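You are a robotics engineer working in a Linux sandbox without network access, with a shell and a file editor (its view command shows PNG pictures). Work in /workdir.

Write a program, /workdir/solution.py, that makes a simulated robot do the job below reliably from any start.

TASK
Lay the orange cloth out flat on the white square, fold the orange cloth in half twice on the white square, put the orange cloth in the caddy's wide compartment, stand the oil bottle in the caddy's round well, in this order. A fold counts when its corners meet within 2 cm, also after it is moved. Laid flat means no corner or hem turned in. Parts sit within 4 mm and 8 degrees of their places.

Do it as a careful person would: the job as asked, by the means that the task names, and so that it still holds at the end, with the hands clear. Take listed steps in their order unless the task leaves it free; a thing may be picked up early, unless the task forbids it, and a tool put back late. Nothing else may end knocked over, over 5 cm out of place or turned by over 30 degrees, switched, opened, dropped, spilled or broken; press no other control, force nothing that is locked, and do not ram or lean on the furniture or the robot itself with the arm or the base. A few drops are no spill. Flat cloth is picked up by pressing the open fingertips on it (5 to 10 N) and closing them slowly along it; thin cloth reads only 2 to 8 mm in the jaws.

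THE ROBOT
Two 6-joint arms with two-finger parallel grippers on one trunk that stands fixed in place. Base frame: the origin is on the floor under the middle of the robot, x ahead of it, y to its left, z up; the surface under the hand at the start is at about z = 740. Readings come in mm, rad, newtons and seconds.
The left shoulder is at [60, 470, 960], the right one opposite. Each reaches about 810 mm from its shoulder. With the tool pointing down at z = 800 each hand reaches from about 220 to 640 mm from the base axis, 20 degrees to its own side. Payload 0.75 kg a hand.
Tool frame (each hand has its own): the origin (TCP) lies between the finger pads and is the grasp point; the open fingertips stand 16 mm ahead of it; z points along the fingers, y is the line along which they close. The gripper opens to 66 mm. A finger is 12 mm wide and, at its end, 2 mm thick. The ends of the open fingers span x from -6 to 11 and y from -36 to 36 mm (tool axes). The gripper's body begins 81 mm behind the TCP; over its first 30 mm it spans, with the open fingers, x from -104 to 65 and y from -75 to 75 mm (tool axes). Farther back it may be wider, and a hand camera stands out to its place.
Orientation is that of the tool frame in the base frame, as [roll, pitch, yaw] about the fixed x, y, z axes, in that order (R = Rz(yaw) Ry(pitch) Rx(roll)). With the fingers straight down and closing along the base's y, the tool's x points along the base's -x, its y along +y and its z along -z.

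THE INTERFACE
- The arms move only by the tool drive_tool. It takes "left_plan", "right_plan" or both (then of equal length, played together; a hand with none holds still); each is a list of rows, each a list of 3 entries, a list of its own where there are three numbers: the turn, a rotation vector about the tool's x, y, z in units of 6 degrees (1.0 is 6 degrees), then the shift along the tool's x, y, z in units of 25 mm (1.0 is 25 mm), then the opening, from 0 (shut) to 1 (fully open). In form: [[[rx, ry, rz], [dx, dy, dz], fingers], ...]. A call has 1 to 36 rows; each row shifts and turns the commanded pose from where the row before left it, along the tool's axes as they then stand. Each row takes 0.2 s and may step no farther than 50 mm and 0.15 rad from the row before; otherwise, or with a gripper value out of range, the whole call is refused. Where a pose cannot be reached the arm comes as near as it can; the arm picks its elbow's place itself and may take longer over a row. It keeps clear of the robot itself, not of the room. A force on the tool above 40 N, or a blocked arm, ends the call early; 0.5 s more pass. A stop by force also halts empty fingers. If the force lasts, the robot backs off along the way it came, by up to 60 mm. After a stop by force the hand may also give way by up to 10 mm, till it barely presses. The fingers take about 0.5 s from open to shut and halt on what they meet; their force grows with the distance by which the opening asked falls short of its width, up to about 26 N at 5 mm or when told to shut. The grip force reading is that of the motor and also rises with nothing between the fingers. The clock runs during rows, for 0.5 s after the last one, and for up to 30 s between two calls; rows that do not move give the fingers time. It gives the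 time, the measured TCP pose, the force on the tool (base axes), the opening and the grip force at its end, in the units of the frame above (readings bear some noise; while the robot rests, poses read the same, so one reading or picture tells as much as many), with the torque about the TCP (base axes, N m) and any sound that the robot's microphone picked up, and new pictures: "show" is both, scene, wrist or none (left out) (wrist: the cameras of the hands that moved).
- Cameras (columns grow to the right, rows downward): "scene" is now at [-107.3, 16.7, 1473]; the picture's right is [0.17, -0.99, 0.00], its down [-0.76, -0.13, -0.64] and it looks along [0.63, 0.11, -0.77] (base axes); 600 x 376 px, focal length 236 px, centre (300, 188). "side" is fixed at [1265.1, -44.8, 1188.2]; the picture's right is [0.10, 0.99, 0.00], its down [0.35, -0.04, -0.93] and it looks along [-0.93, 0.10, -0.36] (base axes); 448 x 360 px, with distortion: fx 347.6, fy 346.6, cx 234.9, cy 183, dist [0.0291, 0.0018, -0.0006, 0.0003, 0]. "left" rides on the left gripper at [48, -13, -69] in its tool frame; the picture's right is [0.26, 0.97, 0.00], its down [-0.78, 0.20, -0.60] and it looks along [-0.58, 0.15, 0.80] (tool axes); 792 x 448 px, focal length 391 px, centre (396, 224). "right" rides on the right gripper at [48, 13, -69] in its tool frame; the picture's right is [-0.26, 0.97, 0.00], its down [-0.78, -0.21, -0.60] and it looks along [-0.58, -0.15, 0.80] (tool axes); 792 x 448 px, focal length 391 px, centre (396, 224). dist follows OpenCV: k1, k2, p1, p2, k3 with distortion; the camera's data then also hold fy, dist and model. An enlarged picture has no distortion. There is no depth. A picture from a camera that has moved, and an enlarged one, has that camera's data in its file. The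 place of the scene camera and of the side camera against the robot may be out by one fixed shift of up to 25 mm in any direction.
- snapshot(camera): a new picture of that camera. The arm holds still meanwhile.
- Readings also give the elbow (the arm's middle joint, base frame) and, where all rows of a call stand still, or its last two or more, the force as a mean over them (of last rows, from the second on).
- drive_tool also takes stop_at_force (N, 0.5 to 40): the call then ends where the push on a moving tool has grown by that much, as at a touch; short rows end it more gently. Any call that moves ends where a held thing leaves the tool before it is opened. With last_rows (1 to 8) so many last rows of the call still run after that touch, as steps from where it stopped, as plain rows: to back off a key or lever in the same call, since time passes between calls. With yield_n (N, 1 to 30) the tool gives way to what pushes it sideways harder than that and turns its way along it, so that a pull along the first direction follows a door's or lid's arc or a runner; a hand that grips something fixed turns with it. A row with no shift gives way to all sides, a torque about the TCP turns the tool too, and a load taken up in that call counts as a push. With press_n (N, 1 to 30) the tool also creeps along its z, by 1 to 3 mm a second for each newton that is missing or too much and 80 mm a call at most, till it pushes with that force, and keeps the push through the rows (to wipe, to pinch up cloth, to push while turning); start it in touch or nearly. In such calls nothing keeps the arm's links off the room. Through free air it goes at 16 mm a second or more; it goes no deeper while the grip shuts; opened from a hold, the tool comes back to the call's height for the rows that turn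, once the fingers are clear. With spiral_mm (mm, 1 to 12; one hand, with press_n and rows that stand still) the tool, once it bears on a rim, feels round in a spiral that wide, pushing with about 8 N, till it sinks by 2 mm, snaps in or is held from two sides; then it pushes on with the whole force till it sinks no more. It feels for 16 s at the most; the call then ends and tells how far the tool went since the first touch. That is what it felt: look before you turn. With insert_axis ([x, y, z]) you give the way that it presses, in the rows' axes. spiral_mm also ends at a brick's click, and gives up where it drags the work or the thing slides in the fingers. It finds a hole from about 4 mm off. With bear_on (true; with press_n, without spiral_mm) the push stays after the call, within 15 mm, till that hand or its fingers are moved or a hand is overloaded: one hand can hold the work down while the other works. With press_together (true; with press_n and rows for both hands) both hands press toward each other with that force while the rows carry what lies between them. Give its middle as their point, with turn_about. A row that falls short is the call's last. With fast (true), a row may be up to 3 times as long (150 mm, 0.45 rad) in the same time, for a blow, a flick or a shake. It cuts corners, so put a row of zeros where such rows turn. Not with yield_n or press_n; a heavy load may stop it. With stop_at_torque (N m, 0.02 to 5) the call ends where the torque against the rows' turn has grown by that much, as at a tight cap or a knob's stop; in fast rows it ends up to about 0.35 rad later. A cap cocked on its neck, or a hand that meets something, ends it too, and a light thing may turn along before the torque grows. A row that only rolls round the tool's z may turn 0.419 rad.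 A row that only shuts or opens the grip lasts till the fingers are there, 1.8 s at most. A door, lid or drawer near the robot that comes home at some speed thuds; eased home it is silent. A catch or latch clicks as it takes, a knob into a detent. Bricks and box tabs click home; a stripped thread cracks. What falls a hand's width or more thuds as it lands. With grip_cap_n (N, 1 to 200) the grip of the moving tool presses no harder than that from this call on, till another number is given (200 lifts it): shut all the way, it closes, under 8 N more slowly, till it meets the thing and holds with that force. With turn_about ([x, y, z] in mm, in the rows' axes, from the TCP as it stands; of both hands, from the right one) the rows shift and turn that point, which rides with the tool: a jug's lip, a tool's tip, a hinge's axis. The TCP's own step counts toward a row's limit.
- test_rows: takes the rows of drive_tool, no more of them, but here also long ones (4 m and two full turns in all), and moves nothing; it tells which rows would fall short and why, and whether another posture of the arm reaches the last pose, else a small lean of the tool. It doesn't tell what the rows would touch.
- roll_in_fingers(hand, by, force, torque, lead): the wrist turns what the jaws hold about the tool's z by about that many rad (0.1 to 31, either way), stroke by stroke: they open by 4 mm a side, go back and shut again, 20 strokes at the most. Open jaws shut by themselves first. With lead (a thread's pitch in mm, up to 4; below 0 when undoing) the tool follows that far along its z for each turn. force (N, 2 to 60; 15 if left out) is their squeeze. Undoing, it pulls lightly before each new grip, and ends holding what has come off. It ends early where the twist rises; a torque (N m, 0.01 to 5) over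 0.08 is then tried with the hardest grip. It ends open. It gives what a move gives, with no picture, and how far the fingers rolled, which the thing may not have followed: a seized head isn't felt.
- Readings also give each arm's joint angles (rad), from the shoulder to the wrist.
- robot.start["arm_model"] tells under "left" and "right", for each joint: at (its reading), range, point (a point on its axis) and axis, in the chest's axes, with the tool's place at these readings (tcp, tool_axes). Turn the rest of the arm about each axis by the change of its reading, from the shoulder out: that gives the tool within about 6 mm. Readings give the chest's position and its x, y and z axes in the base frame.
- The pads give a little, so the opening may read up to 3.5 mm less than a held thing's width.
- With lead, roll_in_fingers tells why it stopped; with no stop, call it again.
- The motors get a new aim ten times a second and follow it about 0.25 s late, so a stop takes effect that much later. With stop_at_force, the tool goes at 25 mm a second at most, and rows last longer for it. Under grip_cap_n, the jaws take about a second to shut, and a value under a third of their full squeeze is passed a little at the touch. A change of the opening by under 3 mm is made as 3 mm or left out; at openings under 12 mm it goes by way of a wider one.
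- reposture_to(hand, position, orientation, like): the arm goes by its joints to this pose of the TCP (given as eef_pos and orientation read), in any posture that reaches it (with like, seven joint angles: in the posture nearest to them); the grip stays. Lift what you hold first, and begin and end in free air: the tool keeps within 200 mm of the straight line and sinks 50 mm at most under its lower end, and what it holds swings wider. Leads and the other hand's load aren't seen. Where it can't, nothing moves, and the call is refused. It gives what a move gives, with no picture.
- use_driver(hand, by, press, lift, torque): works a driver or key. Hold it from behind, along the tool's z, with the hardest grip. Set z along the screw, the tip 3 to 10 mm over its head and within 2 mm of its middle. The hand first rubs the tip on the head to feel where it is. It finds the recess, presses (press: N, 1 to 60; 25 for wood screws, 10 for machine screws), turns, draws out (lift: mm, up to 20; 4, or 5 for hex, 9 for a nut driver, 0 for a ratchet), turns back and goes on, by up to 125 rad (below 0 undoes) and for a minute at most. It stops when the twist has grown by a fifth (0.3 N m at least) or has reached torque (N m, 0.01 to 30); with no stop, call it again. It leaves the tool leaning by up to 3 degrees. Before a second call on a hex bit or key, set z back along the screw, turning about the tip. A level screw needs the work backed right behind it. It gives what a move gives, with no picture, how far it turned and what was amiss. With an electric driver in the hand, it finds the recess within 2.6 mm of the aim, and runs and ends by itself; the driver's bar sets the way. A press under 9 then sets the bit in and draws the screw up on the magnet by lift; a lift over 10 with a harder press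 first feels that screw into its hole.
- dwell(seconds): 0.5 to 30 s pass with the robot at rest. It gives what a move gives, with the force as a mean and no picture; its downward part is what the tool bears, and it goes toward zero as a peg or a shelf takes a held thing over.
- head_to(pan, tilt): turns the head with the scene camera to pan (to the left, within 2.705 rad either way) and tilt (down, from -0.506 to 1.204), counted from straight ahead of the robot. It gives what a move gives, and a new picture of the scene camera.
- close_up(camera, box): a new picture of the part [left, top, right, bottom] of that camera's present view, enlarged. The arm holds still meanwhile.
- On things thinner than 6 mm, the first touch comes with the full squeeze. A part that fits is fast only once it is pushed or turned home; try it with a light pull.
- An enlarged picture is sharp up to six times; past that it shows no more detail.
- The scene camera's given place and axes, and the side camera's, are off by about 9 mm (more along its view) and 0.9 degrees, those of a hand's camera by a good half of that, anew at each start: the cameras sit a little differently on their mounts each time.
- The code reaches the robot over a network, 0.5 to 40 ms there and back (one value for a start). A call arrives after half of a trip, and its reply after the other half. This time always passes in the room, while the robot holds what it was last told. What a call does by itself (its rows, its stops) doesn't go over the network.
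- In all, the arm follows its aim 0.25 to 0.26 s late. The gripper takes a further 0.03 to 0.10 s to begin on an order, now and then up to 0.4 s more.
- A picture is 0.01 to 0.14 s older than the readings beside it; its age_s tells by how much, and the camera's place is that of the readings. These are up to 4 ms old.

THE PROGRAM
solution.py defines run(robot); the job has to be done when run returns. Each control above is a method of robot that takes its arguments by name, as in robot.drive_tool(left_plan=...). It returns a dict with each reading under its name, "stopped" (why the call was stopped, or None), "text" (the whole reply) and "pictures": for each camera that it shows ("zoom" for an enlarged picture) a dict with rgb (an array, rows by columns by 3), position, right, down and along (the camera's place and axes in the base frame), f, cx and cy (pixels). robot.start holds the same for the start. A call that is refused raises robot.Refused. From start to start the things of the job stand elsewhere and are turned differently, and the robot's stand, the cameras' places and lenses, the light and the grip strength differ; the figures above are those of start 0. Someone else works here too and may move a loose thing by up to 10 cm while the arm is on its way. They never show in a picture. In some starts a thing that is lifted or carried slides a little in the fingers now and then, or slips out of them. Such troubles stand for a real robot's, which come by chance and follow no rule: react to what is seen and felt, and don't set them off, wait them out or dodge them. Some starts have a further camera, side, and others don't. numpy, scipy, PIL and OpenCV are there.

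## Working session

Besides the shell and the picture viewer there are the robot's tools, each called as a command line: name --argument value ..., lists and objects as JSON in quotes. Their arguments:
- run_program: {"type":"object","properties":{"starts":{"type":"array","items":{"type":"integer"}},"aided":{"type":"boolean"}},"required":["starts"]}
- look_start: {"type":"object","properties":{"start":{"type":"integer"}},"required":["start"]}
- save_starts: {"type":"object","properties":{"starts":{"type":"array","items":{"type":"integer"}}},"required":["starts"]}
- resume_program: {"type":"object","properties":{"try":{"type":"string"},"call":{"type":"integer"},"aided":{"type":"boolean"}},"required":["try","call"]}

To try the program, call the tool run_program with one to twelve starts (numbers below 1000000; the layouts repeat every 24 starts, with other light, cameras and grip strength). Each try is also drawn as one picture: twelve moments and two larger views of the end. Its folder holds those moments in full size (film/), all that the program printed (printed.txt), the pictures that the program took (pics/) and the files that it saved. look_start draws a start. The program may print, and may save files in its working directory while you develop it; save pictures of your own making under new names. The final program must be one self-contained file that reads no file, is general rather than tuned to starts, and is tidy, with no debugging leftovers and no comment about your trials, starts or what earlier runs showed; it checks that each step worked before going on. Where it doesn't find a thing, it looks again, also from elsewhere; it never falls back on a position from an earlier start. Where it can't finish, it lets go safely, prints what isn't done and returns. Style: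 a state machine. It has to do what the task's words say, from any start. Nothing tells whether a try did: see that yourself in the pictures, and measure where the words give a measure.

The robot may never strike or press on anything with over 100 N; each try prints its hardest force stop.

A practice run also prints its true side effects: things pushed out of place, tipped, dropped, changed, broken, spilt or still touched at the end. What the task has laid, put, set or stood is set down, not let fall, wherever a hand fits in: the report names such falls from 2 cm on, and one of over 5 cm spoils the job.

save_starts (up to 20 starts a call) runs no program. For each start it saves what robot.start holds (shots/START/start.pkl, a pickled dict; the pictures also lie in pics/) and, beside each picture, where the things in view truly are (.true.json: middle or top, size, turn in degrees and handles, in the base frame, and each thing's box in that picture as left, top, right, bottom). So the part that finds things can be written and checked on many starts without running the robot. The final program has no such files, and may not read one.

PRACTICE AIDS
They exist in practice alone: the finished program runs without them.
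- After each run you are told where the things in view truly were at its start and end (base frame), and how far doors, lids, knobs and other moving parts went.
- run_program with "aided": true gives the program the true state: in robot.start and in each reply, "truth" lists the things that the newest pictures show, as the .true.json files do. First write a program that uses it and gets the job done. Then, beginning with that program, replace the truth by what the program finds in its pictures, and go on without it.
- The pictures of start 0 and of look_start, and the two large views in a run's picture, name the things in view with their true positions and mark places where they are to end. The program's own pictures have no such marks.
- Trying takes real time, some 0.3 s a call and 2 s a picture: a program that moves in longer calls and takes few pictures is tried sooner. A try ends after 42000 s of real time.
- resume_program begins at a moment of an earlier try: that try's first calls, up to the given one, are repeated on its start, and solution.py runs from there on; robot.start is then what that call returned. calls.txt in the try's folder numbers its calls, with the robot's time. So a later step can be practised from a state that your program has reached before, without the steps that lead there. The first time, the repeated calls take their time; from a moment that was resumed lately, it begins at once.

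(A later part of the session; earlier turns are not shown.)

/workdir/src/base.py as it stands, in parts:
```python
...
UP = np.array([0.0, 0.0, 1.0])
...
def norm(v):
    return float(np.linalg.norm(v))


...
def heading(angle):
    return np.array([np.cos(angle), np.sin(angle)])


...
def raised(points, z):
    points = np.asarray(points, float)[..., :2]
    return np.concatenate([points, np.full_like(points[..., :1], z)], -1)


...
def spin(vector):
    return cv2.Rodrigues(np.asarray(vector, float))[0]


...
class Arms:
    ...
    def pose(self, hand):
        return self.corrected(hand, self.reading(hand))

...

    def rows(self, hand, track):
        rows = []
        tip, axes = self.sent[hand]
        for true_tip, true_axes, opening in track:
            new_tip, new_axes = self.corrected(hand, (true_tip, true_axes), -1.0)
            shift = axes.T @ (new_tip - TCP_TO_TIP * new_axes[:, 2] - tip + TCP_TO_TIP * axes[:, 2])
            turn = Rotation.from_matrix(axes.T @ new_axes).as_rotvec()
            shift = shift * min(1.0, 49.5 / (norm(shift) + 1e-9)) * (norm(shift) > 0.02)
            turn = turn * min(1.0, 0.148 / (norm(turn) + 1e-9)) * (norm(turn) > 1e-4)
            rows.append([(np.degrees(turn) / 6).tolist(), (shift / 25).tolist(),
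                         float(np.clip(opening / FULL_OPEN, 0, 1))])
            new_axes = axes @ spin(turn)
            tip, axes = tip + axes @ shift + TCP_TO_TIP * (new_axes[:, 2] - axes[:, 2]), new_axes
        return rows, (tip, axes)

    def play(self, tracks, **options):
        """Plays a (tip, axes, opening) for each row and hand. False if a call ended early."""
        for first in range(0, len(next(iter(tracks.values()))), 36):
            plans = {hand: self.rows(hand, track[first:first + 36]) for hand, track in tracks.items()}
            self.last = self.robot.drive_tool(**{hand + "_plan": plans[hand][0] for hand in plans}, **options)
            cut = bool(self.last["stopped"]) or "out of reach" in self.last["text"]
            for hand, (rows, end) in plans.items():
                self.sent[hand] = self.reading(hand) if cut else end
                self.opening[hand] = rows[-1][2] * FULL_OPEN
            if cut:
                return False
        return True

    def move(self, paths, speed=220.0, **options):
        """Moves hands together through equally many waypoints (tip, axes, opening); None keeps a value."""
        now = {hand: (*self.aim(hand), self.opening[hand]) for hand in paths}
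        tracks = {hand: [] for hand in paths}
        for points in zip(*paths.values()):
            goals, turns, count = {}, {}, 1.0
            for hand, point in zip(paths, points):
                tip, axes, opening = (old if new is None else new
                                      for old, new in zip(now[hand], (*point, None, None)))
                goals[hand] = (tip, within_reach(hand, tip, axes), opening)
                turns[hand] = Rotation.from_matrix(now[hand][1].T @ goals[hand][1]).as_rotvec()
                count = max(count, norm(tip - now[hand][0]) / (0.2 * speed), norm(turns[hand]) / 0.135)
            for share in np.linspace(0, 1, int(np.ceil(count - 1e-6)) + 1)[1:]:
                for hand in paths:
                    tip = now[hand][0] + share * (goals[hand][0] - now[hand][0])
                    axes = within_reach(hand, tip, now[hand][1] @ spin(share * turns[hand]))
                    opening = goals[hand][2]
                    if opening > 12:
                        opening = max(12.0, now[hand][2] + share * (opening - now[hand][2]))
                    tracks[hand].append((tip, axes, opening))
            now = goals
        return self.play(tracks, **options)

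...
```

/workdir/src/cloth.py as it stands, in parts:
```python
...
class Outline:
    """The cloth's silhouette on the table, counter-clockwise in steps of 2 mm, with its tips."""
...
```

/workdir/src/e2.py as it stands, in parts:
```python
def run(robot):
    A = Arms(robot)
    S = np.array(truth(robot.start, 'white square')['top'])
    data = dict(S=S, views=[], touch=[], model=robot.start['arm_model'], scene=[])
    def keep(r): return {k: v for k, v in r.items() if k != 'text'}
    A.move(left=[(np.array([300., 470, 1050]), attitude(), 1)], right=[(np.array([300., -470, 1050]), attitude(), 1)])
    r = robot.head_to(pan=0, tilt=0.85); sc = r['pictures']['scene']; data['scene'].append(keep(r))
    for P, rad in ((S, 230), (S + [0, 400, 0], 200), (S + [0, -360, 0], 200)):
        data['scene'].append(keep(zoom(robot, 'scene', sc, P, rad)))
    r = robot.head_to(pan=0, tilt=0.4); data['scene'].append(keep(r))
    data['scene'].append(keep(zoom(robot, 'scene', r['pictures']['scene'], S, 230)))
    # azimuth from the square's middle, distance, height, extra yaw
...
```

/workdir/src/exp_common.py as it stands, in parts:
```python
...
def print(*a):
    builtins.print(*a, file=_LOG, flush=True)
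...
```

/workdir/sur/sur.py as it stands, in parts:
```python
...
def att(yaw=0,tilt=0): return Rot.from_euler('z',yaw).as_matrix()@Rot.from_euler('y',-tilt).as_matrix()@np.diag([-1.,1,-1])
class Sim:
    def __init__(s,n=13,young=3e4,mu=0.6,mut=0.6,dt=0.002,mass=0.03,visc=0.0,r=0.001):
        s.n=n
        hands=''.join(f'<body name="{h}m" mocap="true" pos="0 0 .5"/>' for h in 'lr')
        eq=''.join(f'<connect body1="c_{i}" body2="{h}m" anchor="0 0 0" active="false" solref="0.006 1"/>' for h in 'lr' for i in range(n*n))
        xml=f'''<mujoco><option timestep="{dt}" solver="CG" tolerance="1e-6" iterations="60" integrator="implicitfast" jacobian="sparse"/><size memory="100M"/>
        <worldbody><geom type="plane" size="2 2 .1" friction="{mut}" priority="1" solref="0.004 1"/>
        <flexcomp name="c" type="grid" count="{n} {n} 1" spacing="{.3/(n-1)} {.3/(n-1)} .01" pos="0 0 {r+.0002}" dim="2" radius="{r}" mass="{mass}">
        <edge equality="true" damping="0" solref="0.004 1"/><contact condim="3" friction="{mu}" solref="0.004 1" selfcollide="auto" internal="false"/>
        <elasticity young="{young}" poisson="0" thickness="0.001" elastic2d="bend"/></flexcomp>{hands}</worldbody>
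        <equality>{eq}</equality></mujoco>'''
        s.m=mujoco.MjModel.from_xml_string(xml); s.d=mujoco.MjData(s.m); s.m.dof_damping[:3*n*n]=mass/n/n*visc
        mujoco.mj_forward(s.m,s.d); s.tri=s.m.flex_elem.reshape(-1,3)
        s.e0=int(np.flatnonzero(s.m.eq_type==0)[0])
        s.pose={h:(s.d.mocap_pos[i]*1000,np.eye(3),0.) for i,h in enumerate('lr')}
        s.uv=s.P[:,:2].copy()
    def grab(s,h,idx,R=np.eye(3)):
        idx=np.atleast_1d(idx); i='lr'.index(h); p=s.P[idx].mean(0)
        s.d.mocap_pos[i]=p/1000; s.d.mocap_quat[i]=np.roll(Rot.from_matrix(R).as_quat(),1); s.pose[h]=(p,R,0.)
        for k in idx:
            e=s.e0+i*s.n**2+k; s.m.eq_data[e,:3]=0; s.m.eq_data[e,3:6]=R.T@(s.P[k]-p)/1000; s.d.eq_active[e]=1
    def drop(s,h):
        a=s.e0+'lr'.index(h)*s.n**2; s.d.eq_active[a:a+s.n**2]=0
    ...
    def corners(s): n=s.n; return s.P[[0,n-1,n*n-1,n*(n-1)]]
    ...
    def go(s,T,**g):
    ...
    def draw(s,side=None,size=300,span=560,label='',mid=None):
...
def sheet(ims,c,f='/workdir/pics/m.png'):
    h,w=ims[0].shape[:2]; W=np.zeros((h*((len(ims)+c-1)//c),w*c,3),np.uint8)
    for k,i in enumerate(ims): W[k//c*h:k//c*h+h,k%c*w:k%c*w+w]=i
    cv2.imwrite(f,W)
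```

View /workdir/pics/m.png

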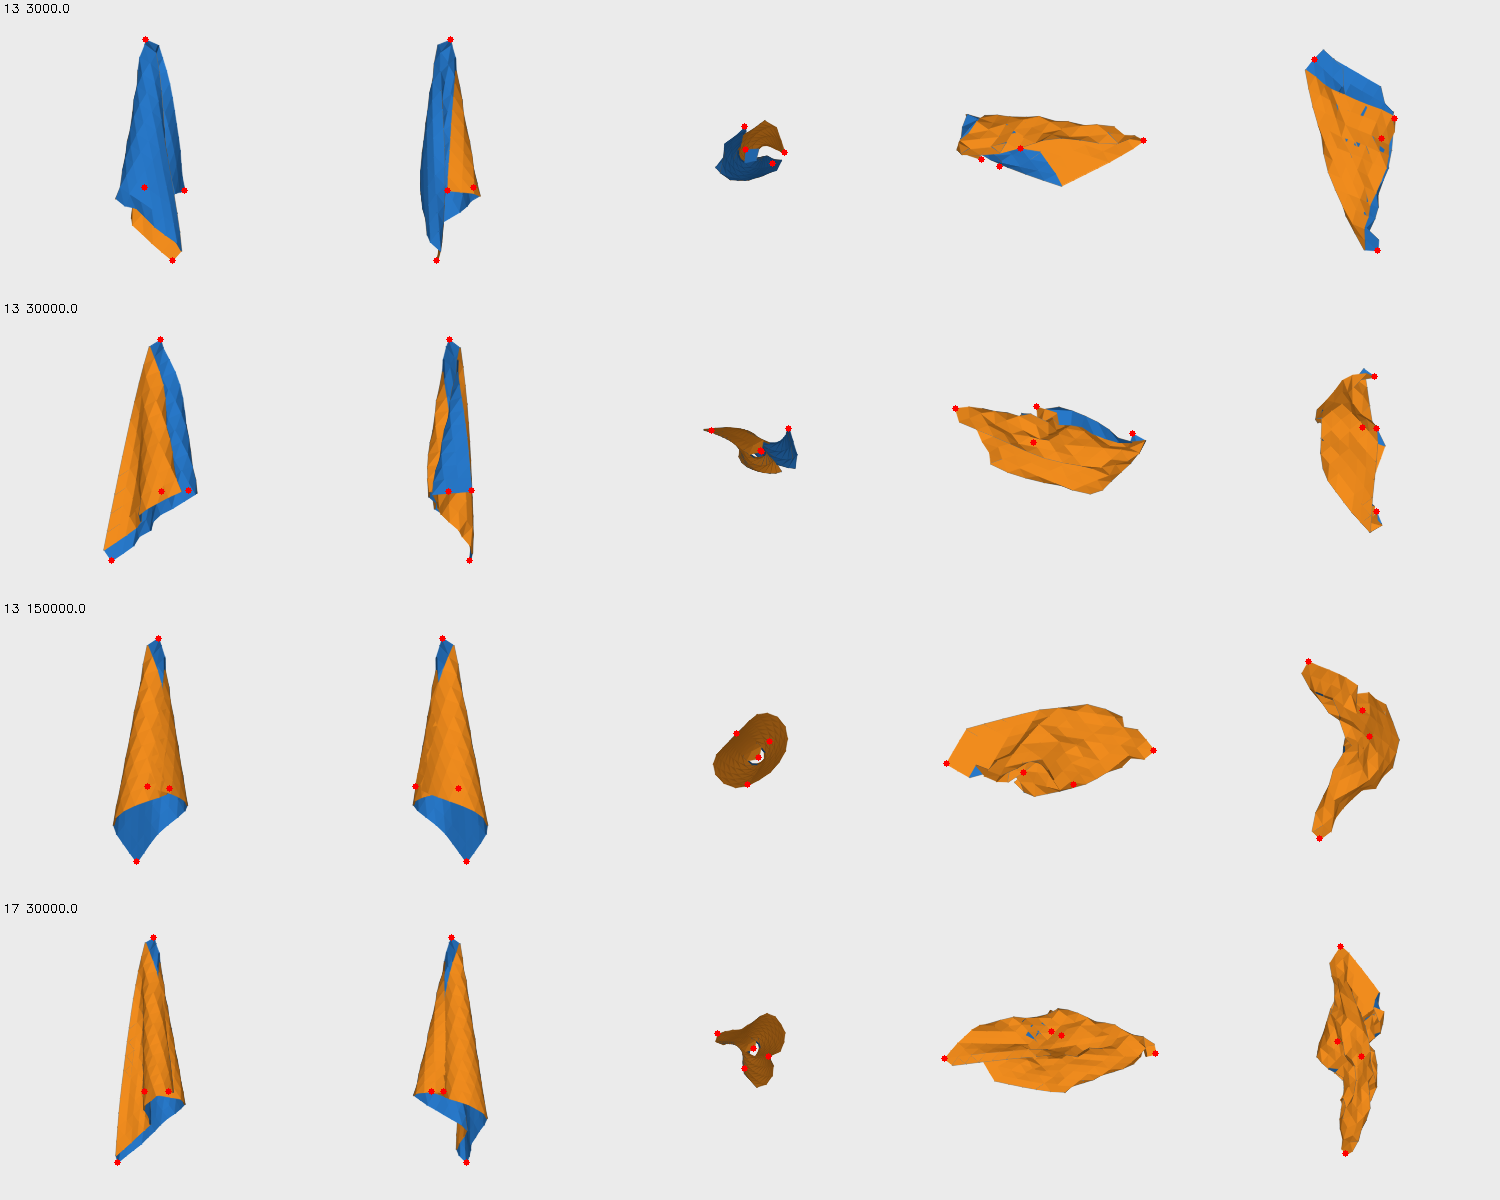

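```bash
cd /workdir
cd sur && cat > rec.py <<'E'
import sys; sys.path.insert(0,'/workdir')
from sur import *
exec(open('/workdir/src/base.py').read()); exec(open('/workdir/src/cloth.py').read())
def outline(s):
    P=s.P[:,:2]; o=P.min(0)-20; im=np.zeros(((P.max(0)-o+20).astype(int))[::-1],np.uint8)
    for t in s.tri: cv2.fillConvexPoly(im,((P[t]-o)*8).astype(np.int32),1,8,3)
    c=max(cv2.findContours(im,cv2.RETR_EXTERNAL,cv2.CHAIN_APPROX_NONE)[0],key=len)[:,0].astype(float)
    return Outline(ndimage.gaussian_filter1d(c,1.5,axis=0,mode='wrap')+o)
def pinch(s,h,p,rad=19):
    d=np.linalg.norm(s.P[:,:2]-p[:2],axis=1); idx=np.flatnonzero(d<max(rad,d.min()+1)); s.grab(h,idx)
    i='lr'.index(h); E=s.e0+i*s.n**2+idx; a=s.m.eq_data[E,3:6].copy()
    for k in range(5): s.m.eq_data[E,3:6]=a*(1-.1*(k+1)); s.go(.05)
    s.go(.1,**{h:(raised(s.pose[h][0],8),)})
    return s.uv[idx]
def heap(s,rng):
    n=s.n; s.grab('r',[[0,n-1,n*n-1,n*(n-1)][rng.integers(4)]]); p=s.pose['r'][0]; s.go(1,r=(np.array([0,0,450.]),att(0)@att(rng.uniform(-3,3)))); s.go(.3)
    s.go(.8,r=(raised(heading(rng.uniform(0,7))*rng.uniform(80,200),30),)); s.drop('r'); s.go(.5)
def rz(a): return spin(UP*a)
def hang(s,h,shake=0):
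    p=s.pose[h][0]; s.go(2,**{h:(raised(p,470),)})
    for k in range(shake):
        for dz in (-60,0): s.go(.2,**{h:(raised(p,470+dz),)})
    s.go(.7); return 470-s.P[:,2].min()
PATHS={'45':lambda L:[(0,L+15),(120,L-75),(L*.95,30),(L+10,8)],
       'arc':lambda L:[(0,L+15),(40,L-5),(150,L-35),(250,L-100),(L+110,25),(L+150,8)],
       'arc2':lambda L:[(0,L+15),(30,L-8),(110,L-35),(190,L-95),(L+60,25),(L+90,8)],
       'sl':lambda L:[(0,L+15),(250,L-110),(L+110,25),(L+150,8)]}
def lay(s,hands,way,path,v=200):
    p={h:s.pose[h][0] for h in hands}; last=np.array([0,p[hands[0]][2]])
    for x,z in path:
        s.go(max(.05,norm(last-(x,z))/v),**{h:(raised(p[h][:2]+x*way,z),) for h in hands}); last=np.array([x,z])
    s.go(.3)
def exposed(s,o):
    "true corners that show as tips"
    return [k for k,c in enumerate(s.corners()) if any(norm(t.place-c[:2])<9 and t.cornerness>.55 for t in o.tips)]
E
cat > a.py <<'E'
from rec import *
import multiprocessing as mp, copy
def one(seed):
    rng=np.random.default_rng(seed); s=Sim(young=3e3,visc=1.5); heap(s,rng); o=outline(s); ims=[s.draw()]
    t=max(o.tips,key=lambda t:t.cornerness*norm(t.place-o.middle)); uv=pinch(s,'r',t.place+15*t.inward); L=hang(s,'r',2); ims.append(s.draw('x',label=f'L{L:.0f} n{len(uv)}'))
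    d0=copy.copy(s.d); p0=dict(s.pose); res=[]; way=heading(rng.uniform(0,7))
    for k,f in PATHS.items():
        s.d=copy.copy(d0); s.pose=dict(p0); lay(s,'r',way,f(L)); o=outline(s); far=np.linalg.norm(o.points-s.pose['r'][0][:2],axis=1).max()
        res.append(far-L); ims.append(s.draw(label=f'{k} {far-L:.0f}',size=300))
    return res,ims
with mp.Pool(2) as P: R=P.map(one,range(24))
r=np.array([x[0] for x in R]); print(r.round().T, (r>-20).mean(0))
sheet([cv2.resize(i,(200,200),interpolation=cv2.INTER_AREA) for x in R[:6] for i in x[1]],6)
E
time python3 a.py
```

```text
[[ -65.  -74.  -47.  -74.  -14.   -6.  -31.  -27.  -66.  -18.  -41.  -31.
   -20.  -73.    1.  -40.  -70.  -15.  -72.  -45.  -82.  -32.  -58.   -7.]
 [  -1.  -50.  -18.  -82.   -3.    2.  -69.  -53.  -70.  -18.  -59.  -60.
   -15.  -70.  -10.  -19.  -29.  -22.  -88.  -60.  -30.  -31.  -44.   10.]
 [  -3.  -72.  -47. -154.  -45.  -21.  -51.  -26.  -82.  -25.  -59.  -12.
   -34.  -75.   21.  -49.  -23.   -2.  -66.  -45.  -47.   17.  -53.  -37.]
 [  -5.   -8.  -28. -126.  -28.  -21.  -41.   11. -111.  -23.  -70.  -38.
    -6.  -69.   26.  -17.  -23.    3.  -76.  -41.  -20.   17.    9.   10.]] [0.29166667 0.375      0.20833333 0.45833333]
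real	2m37.120s
user	5m2.844s
sys	0m0.342s
```

View /workdir/pics/m.png

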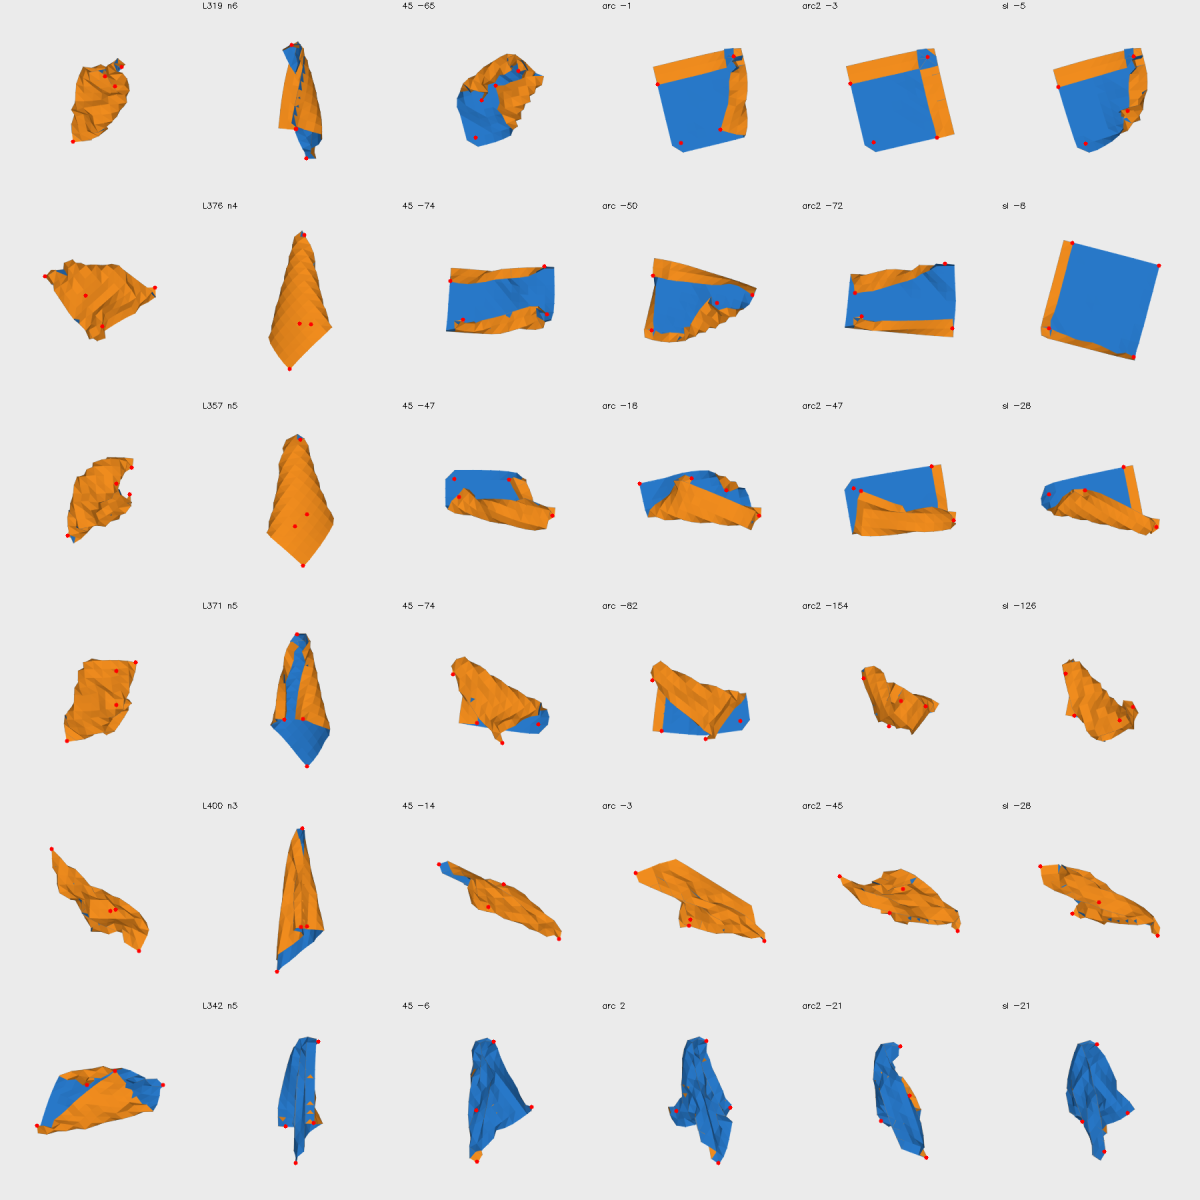

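```bash
cd /workdir/sur && sed -i 's/def __init__(s,n=13,/def __init__(s,tc=0.004,it=60,n=13,/; s/<edge equality="true" damping="0" solref="0.004 1"\/>/<edge equality="true" damping="0" solref="{tc} 1"\/>/; s/iterations="60"/iterations="{it}"/; s/tolerance="1e-6"/tolerance="1e-8"/' sur.py && cat > b.py <<'E'
from rec import *
import multiprocessing as mp, copy
CFG=[dict(tc=.01),dict(tc=.02),dict(tc=.01,n=16),dict(tc=.02,n=16,young=1e4),dict(tc=.006,it=200,n=16,mu=1,mut=1),dict(tc=.04,n=13,mu=1,mut=1)]
def one(cfg):
    t0=time.time(); rng=np.random.default_rng(1); s=Sim(**{**dict(young=3e3,visc=1.5),**cfg}); heap(s,rng); o=outline(s); ims=[s.draw(label=str(cfg))]
    pinch(s,'r',s.corners()[np.argmax(np.linalg.norm(s.corners()[:,:2]-o.middle,axis=1))]); L=hang(s,'r',0); ims.append(s.draw('x',label=f'L{L:.0f}'))
    d0=copy.copy(s.d); p0=dict(s.pose)
    for k in range(4):
        s.d=copy.copy(d0); s.pose=dict(p0); lay(s,'r',heading(k*1.57),PATHS['45'](L)); ims.append(s.draw(label=f'top {s.P[:,2].max():.0f} t{(time.time()-t0)/s.d.time:.1f}'))
    return ims
with mp.Pool(2) as P: R=P.map(one,CFG)
sheet([cv2.resize(i,(220,220),interpolation=cv2.INTER_AREA) for x in R for i in x],6)
E
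time python3 b.py
```

```text
real	0m45.800s
user	1m29.420s
sys	0m0.281s
```

View /workdir/pics/m.png

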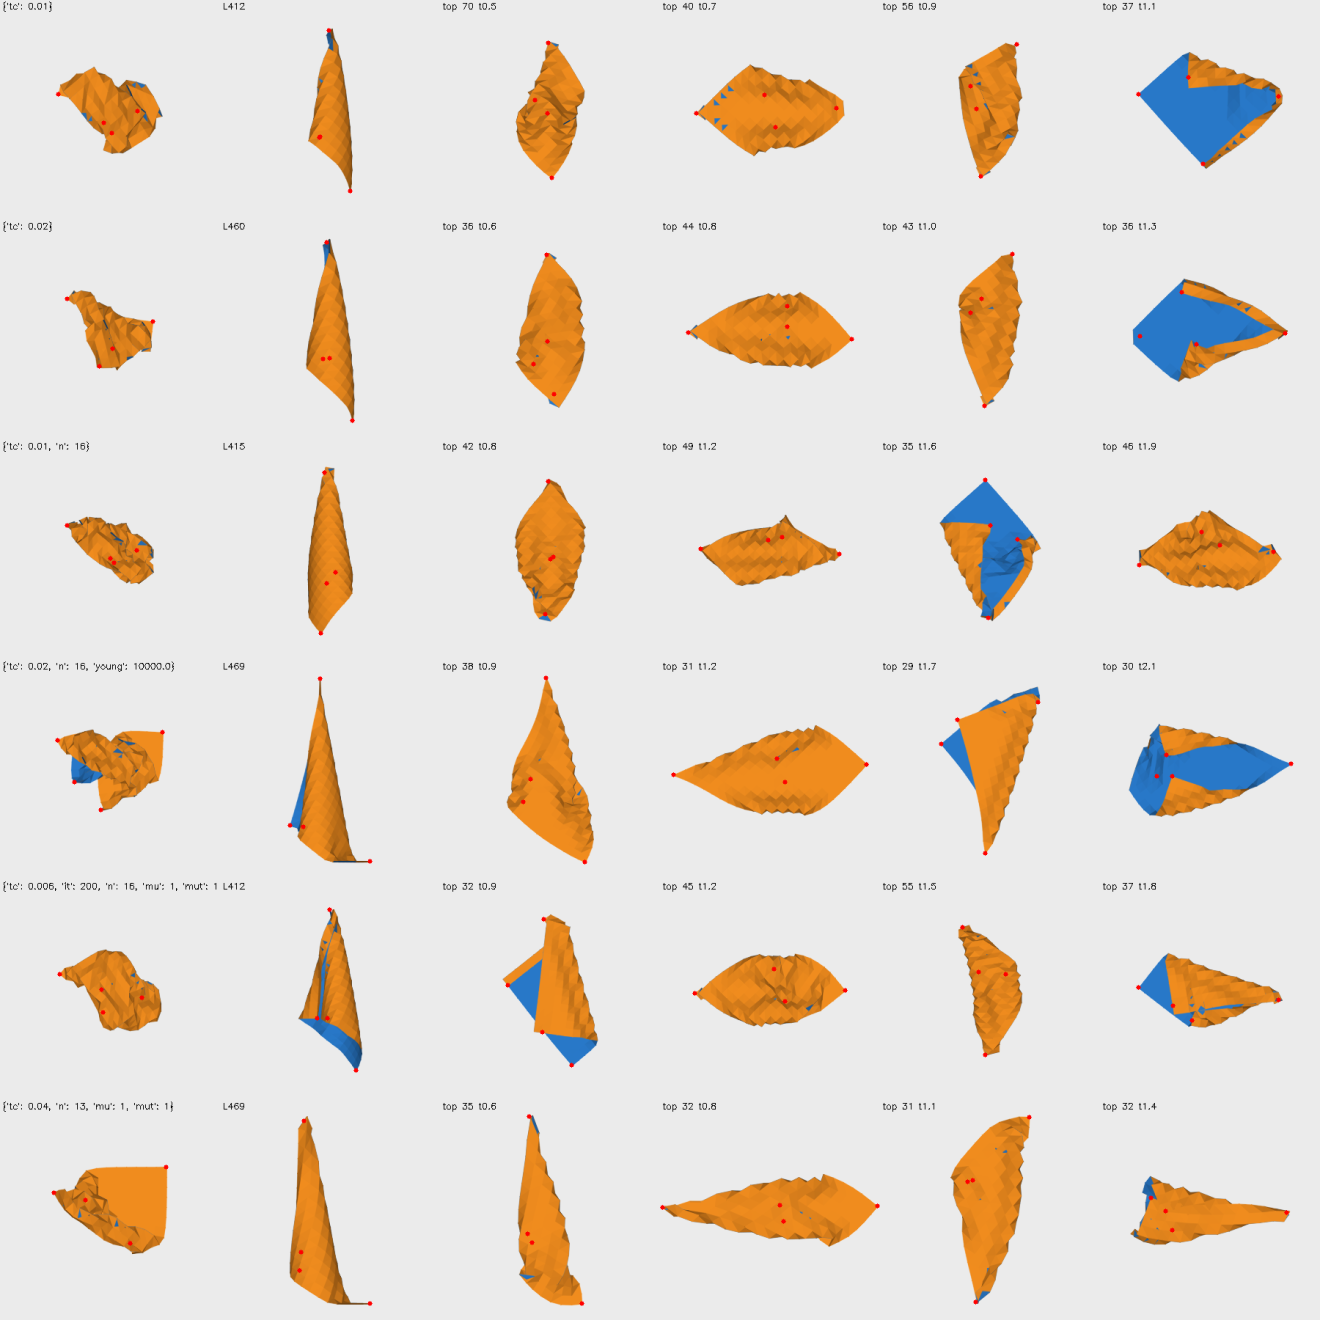

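```bash
cd /workdir
python3 - <<'E'
import re
s=open('/workdir/src/base.py').read()
s=s.replace("def rows(self, hand, track):","def rows(self, hand, track, stride=1.0):")
s=s.replace("min(1.0, 49.5 / (norm(shift)","min(1.0, 49.5 * stride / (norm(shift)").replace("min(1.0, 0.148 / (norm(turn)","min(1.0, 0.148 * stride / (norm(turn)")
s=s.replace("""            plans = {hand: self.rows(hand, track[first:first + 36]) for hand, track in tracks.items()}""",
"""            stride = 3.0 if options.get("fast") else 1.0
            plans = {hand: self.rows(hand, track[first:first + 36], stride) for hand, track in tracks.items()}""")
s=s.replace("norm(turns[hand]) / 0.135)","norm(turns[hand]) / turn_step)").replace("""        tracks = {hand: [] for hand in paths}
        for points""","""        tracks = {hand: [] for hand in paths}
        turn_step = 0.4 if options.get("fast") else 0.135
        for points""")
open('/workdir/src/base.py','w').write(s)
import pickle,numpy as np,json,glob
ids={}
for k in range(24):
    d=pickle.load(open(f'/workdir/shots/{k}/start.pkl','rb')); ids[k]=np.round(d['left_eef_pos'],1).tolist()
    t=json.load(open(glob.glob(f'/workdir/shots/{k}/pics/*scene*.true.json')[0]))
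    t=t if isinstance(t,list) else t.get('things',t)
    print(k,[(x['name'][:6],x.get('top') or x.get('centre') or x.get('middle')) for x in t if x['name'][:5] in('white','brown')], ids[k])
print(t)
print(d['arm_model']['right'])
E
```

```text
0 [('white ', [450.0, 60.0, 740.0]), ('brown ', [402.0, 564.0, 797.0])] [308.4, 172.5, 1092.4]
1 [('white ', [500.0, 10.0, 740.0]), ('brown ', [453.0, 483.0, 797.0])] [268.7, 106.6, 1067.3]
2 [('white ', [550.0, 60.0, 740.0]), ('brown ', [515.0, 556.0, 797.0])] [326.2, 134.0, 1048.0]
3 [('white ', [500.0, 10.0, 740.0]), ('brown ', [486.0, 499.0, 797.0])] [276.1, 84.9, 1069.0]
4 [('white ', [450.0, 10.0, 740.0]), ('brown ', [432.0, 479.0, 797.0])] [330.1, 125.8, 1017.6]
5 [('white ', [500.0, 110.0, 740.0]), ('brown ', [514.0, 602.0, 797.0])] [347.8, 230.7, 1001.7]
6 [('white ', [500.0, 10.0, 740.0]), ('brown ', [506.0, 508.0, 797.0])] [337.7, 702.8, 1023.9]
7 [('white ', [450.0, 60.0, 740.0]), ('brown ', [419.0, 572.0, 797.0])] [312.7, 164.5, 1072.6]
8 [('white ', [400.0, 10.0, 740.0]), ('brown ', [348.0, 506.0, 797.0])] [342.4, 82.5, 1012.5]
9 [('white ', [550.0, 60.0, 740.0]), ('brown ', [563.0, 564.0, 797.0])] [313.5, 728.7, 1013.5]
10 [('white ', [600.0, 10.0, 740.0]), ('brown ', [597.0, 520.0, 797.0])] [335.4, 706.0, 1013.8]
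11 [('white ', [500.0, -90.0, 740.0]), ('brown ', [464.0, 423.0, 797.0])] [376.6, 642.5, 951.0]
12 [('white ', [600.0, 10.0, 740.0]), ('brown ', [567.0, 528.0, 797.0])] [335.3, 706.5, 1054.2]
13 [('white ', [550.0, 10.0, 740.0]), ('brown ', [532.0, 502.0, 797.0])] [332.4, 119.2, 1001.1]
14 [('white ', [500.0, 10.0, 740.0]), ('brown ', [491.0, 498.0, 797.0])] [261.5, 122.9, 1088.9]
15 [('white ', [400.0, 10.0, 740.0]), ('brown ', [386.0, 507.0, 797.0])] [382.2, 165.5, 962.3]
16 [('white ', [550.0, 60.0, 740.0]), ('brown ', [527.0, 564.0, 797.0])] [306.2, 176.4, 1080.0]
17 [('white ', [500.0, 10.0, 740.0]), ('brown ', [453.0, 524.0, 797.0])] [273.3, 94.0, 1082.9]
18 [('white ', [600.0, 10.0, 740.0]), ('brown ', [567.0, 513.0, 797.0])] [335.3, 704.8, 992.2]
19 [('white ', [500.0, 10.0, 740.0]), ('brown ', [506.0, 515.0, 797.0])] [337.0, 702.7, 999.4]
20 [('white ', [550.0, 60.0, 740.0]), ('brown ', [501.0, 539.0, 797.0])] [324.8, 138.3, 1043.5]
21 [('white ', [400.0, 10.0, 740.0]), ('brown ', [368.0, 504.0, 797.0])] [324.4, 139.3, 1002.8]
22 [('white ', [500.0, 10.0, 740.0]), ('brown ', [510.0, 513.0, 797.0])] [335.4, 107.6, 1001.8]
23 [('white ', [600.0, 10.0, 740.0]), ('brown ', [586.0, 497.0, 797.0])] [317.6, 155.4, 1039.9]
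[{'name': 'orange cloth', 'centre': [555.0, -325.0, 757.0], 'corners': [[532.0, -482.0, 741.0], [561.0, -484.0, 747.0], [585.0, -232.0, 766.0], [520.0, -228.0, 751.0]], 'top_z': 795.0, 'own_corners': [[602.0, -327.0, 741.0], [532.0, -243.0, 741.0], [492.0, -267.0, 744.0], [532.0, -482.0, 741.0]], 'lies_open': 0.27, 'box': [383, 214, 455, 248]}, {'name': 'white square', 'top': [600.0, 10.0, 740.0], 'size': [380.0, 380.0], 'yaw': -90.0}, {'name': "caddy's wide compartment", 'top': [575.0, 340.0, 746.0], 'size': [190.0, 196.0], 'yaw': -90.0}, {'name': 'brown oil bottle', 'centre': [586.0, 497.0, 797.0], 'size': [40.0, 40.0, 114.0], 'yaw': -94.0, 'tilt': 0, 'foot_top_z': [740.0, 854.0], 'box': [187, 181, 203, 208]}]
{'at': [0.77772, 0.39985, 0.0, 1.34163, 0.00052, 1.41581, 0.77213], 'range': [[-3.05433, 3.05433], [-1.81514, 1.22173], [0.0, 0.0], [0.03491, 3.10669], [-3.05433, 3.05433], [-1.8326, 2.19911], [-3.05433, 3.05433]], 'point': [[60.0, -470.0, -48.1], [60.0, -470.0, 0.0], [60.0, -470.0, 0.0], [182.3, -349.6, 253.2], [322.7, -211.3, 219.2], [392.9, -142.1, 202.2], [391.7, -143.2, 97.5]], 'axis': [[0.0, 0.0, 1.0], [-0.7017, 0.7125, 0.0], [0.0, 0.0, 0.0], [-0.7017, 0.7125, 0.0], [0.7021, 0.6915, -0.1698], [-0.7016, 0.7125, 0.0004], [-0.0115, -0.0107, -0.9999]], 'slides': [False, False, False, False, False, False, False], 'tcp': [390.7, -144.3, 2.5], 'tool_axes': [[-0.9999, -0.0047, 0.0107], [-0.0048, 0.9999, -0.0106], [-0.0107, -0.0107, -0.9999]]}
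```

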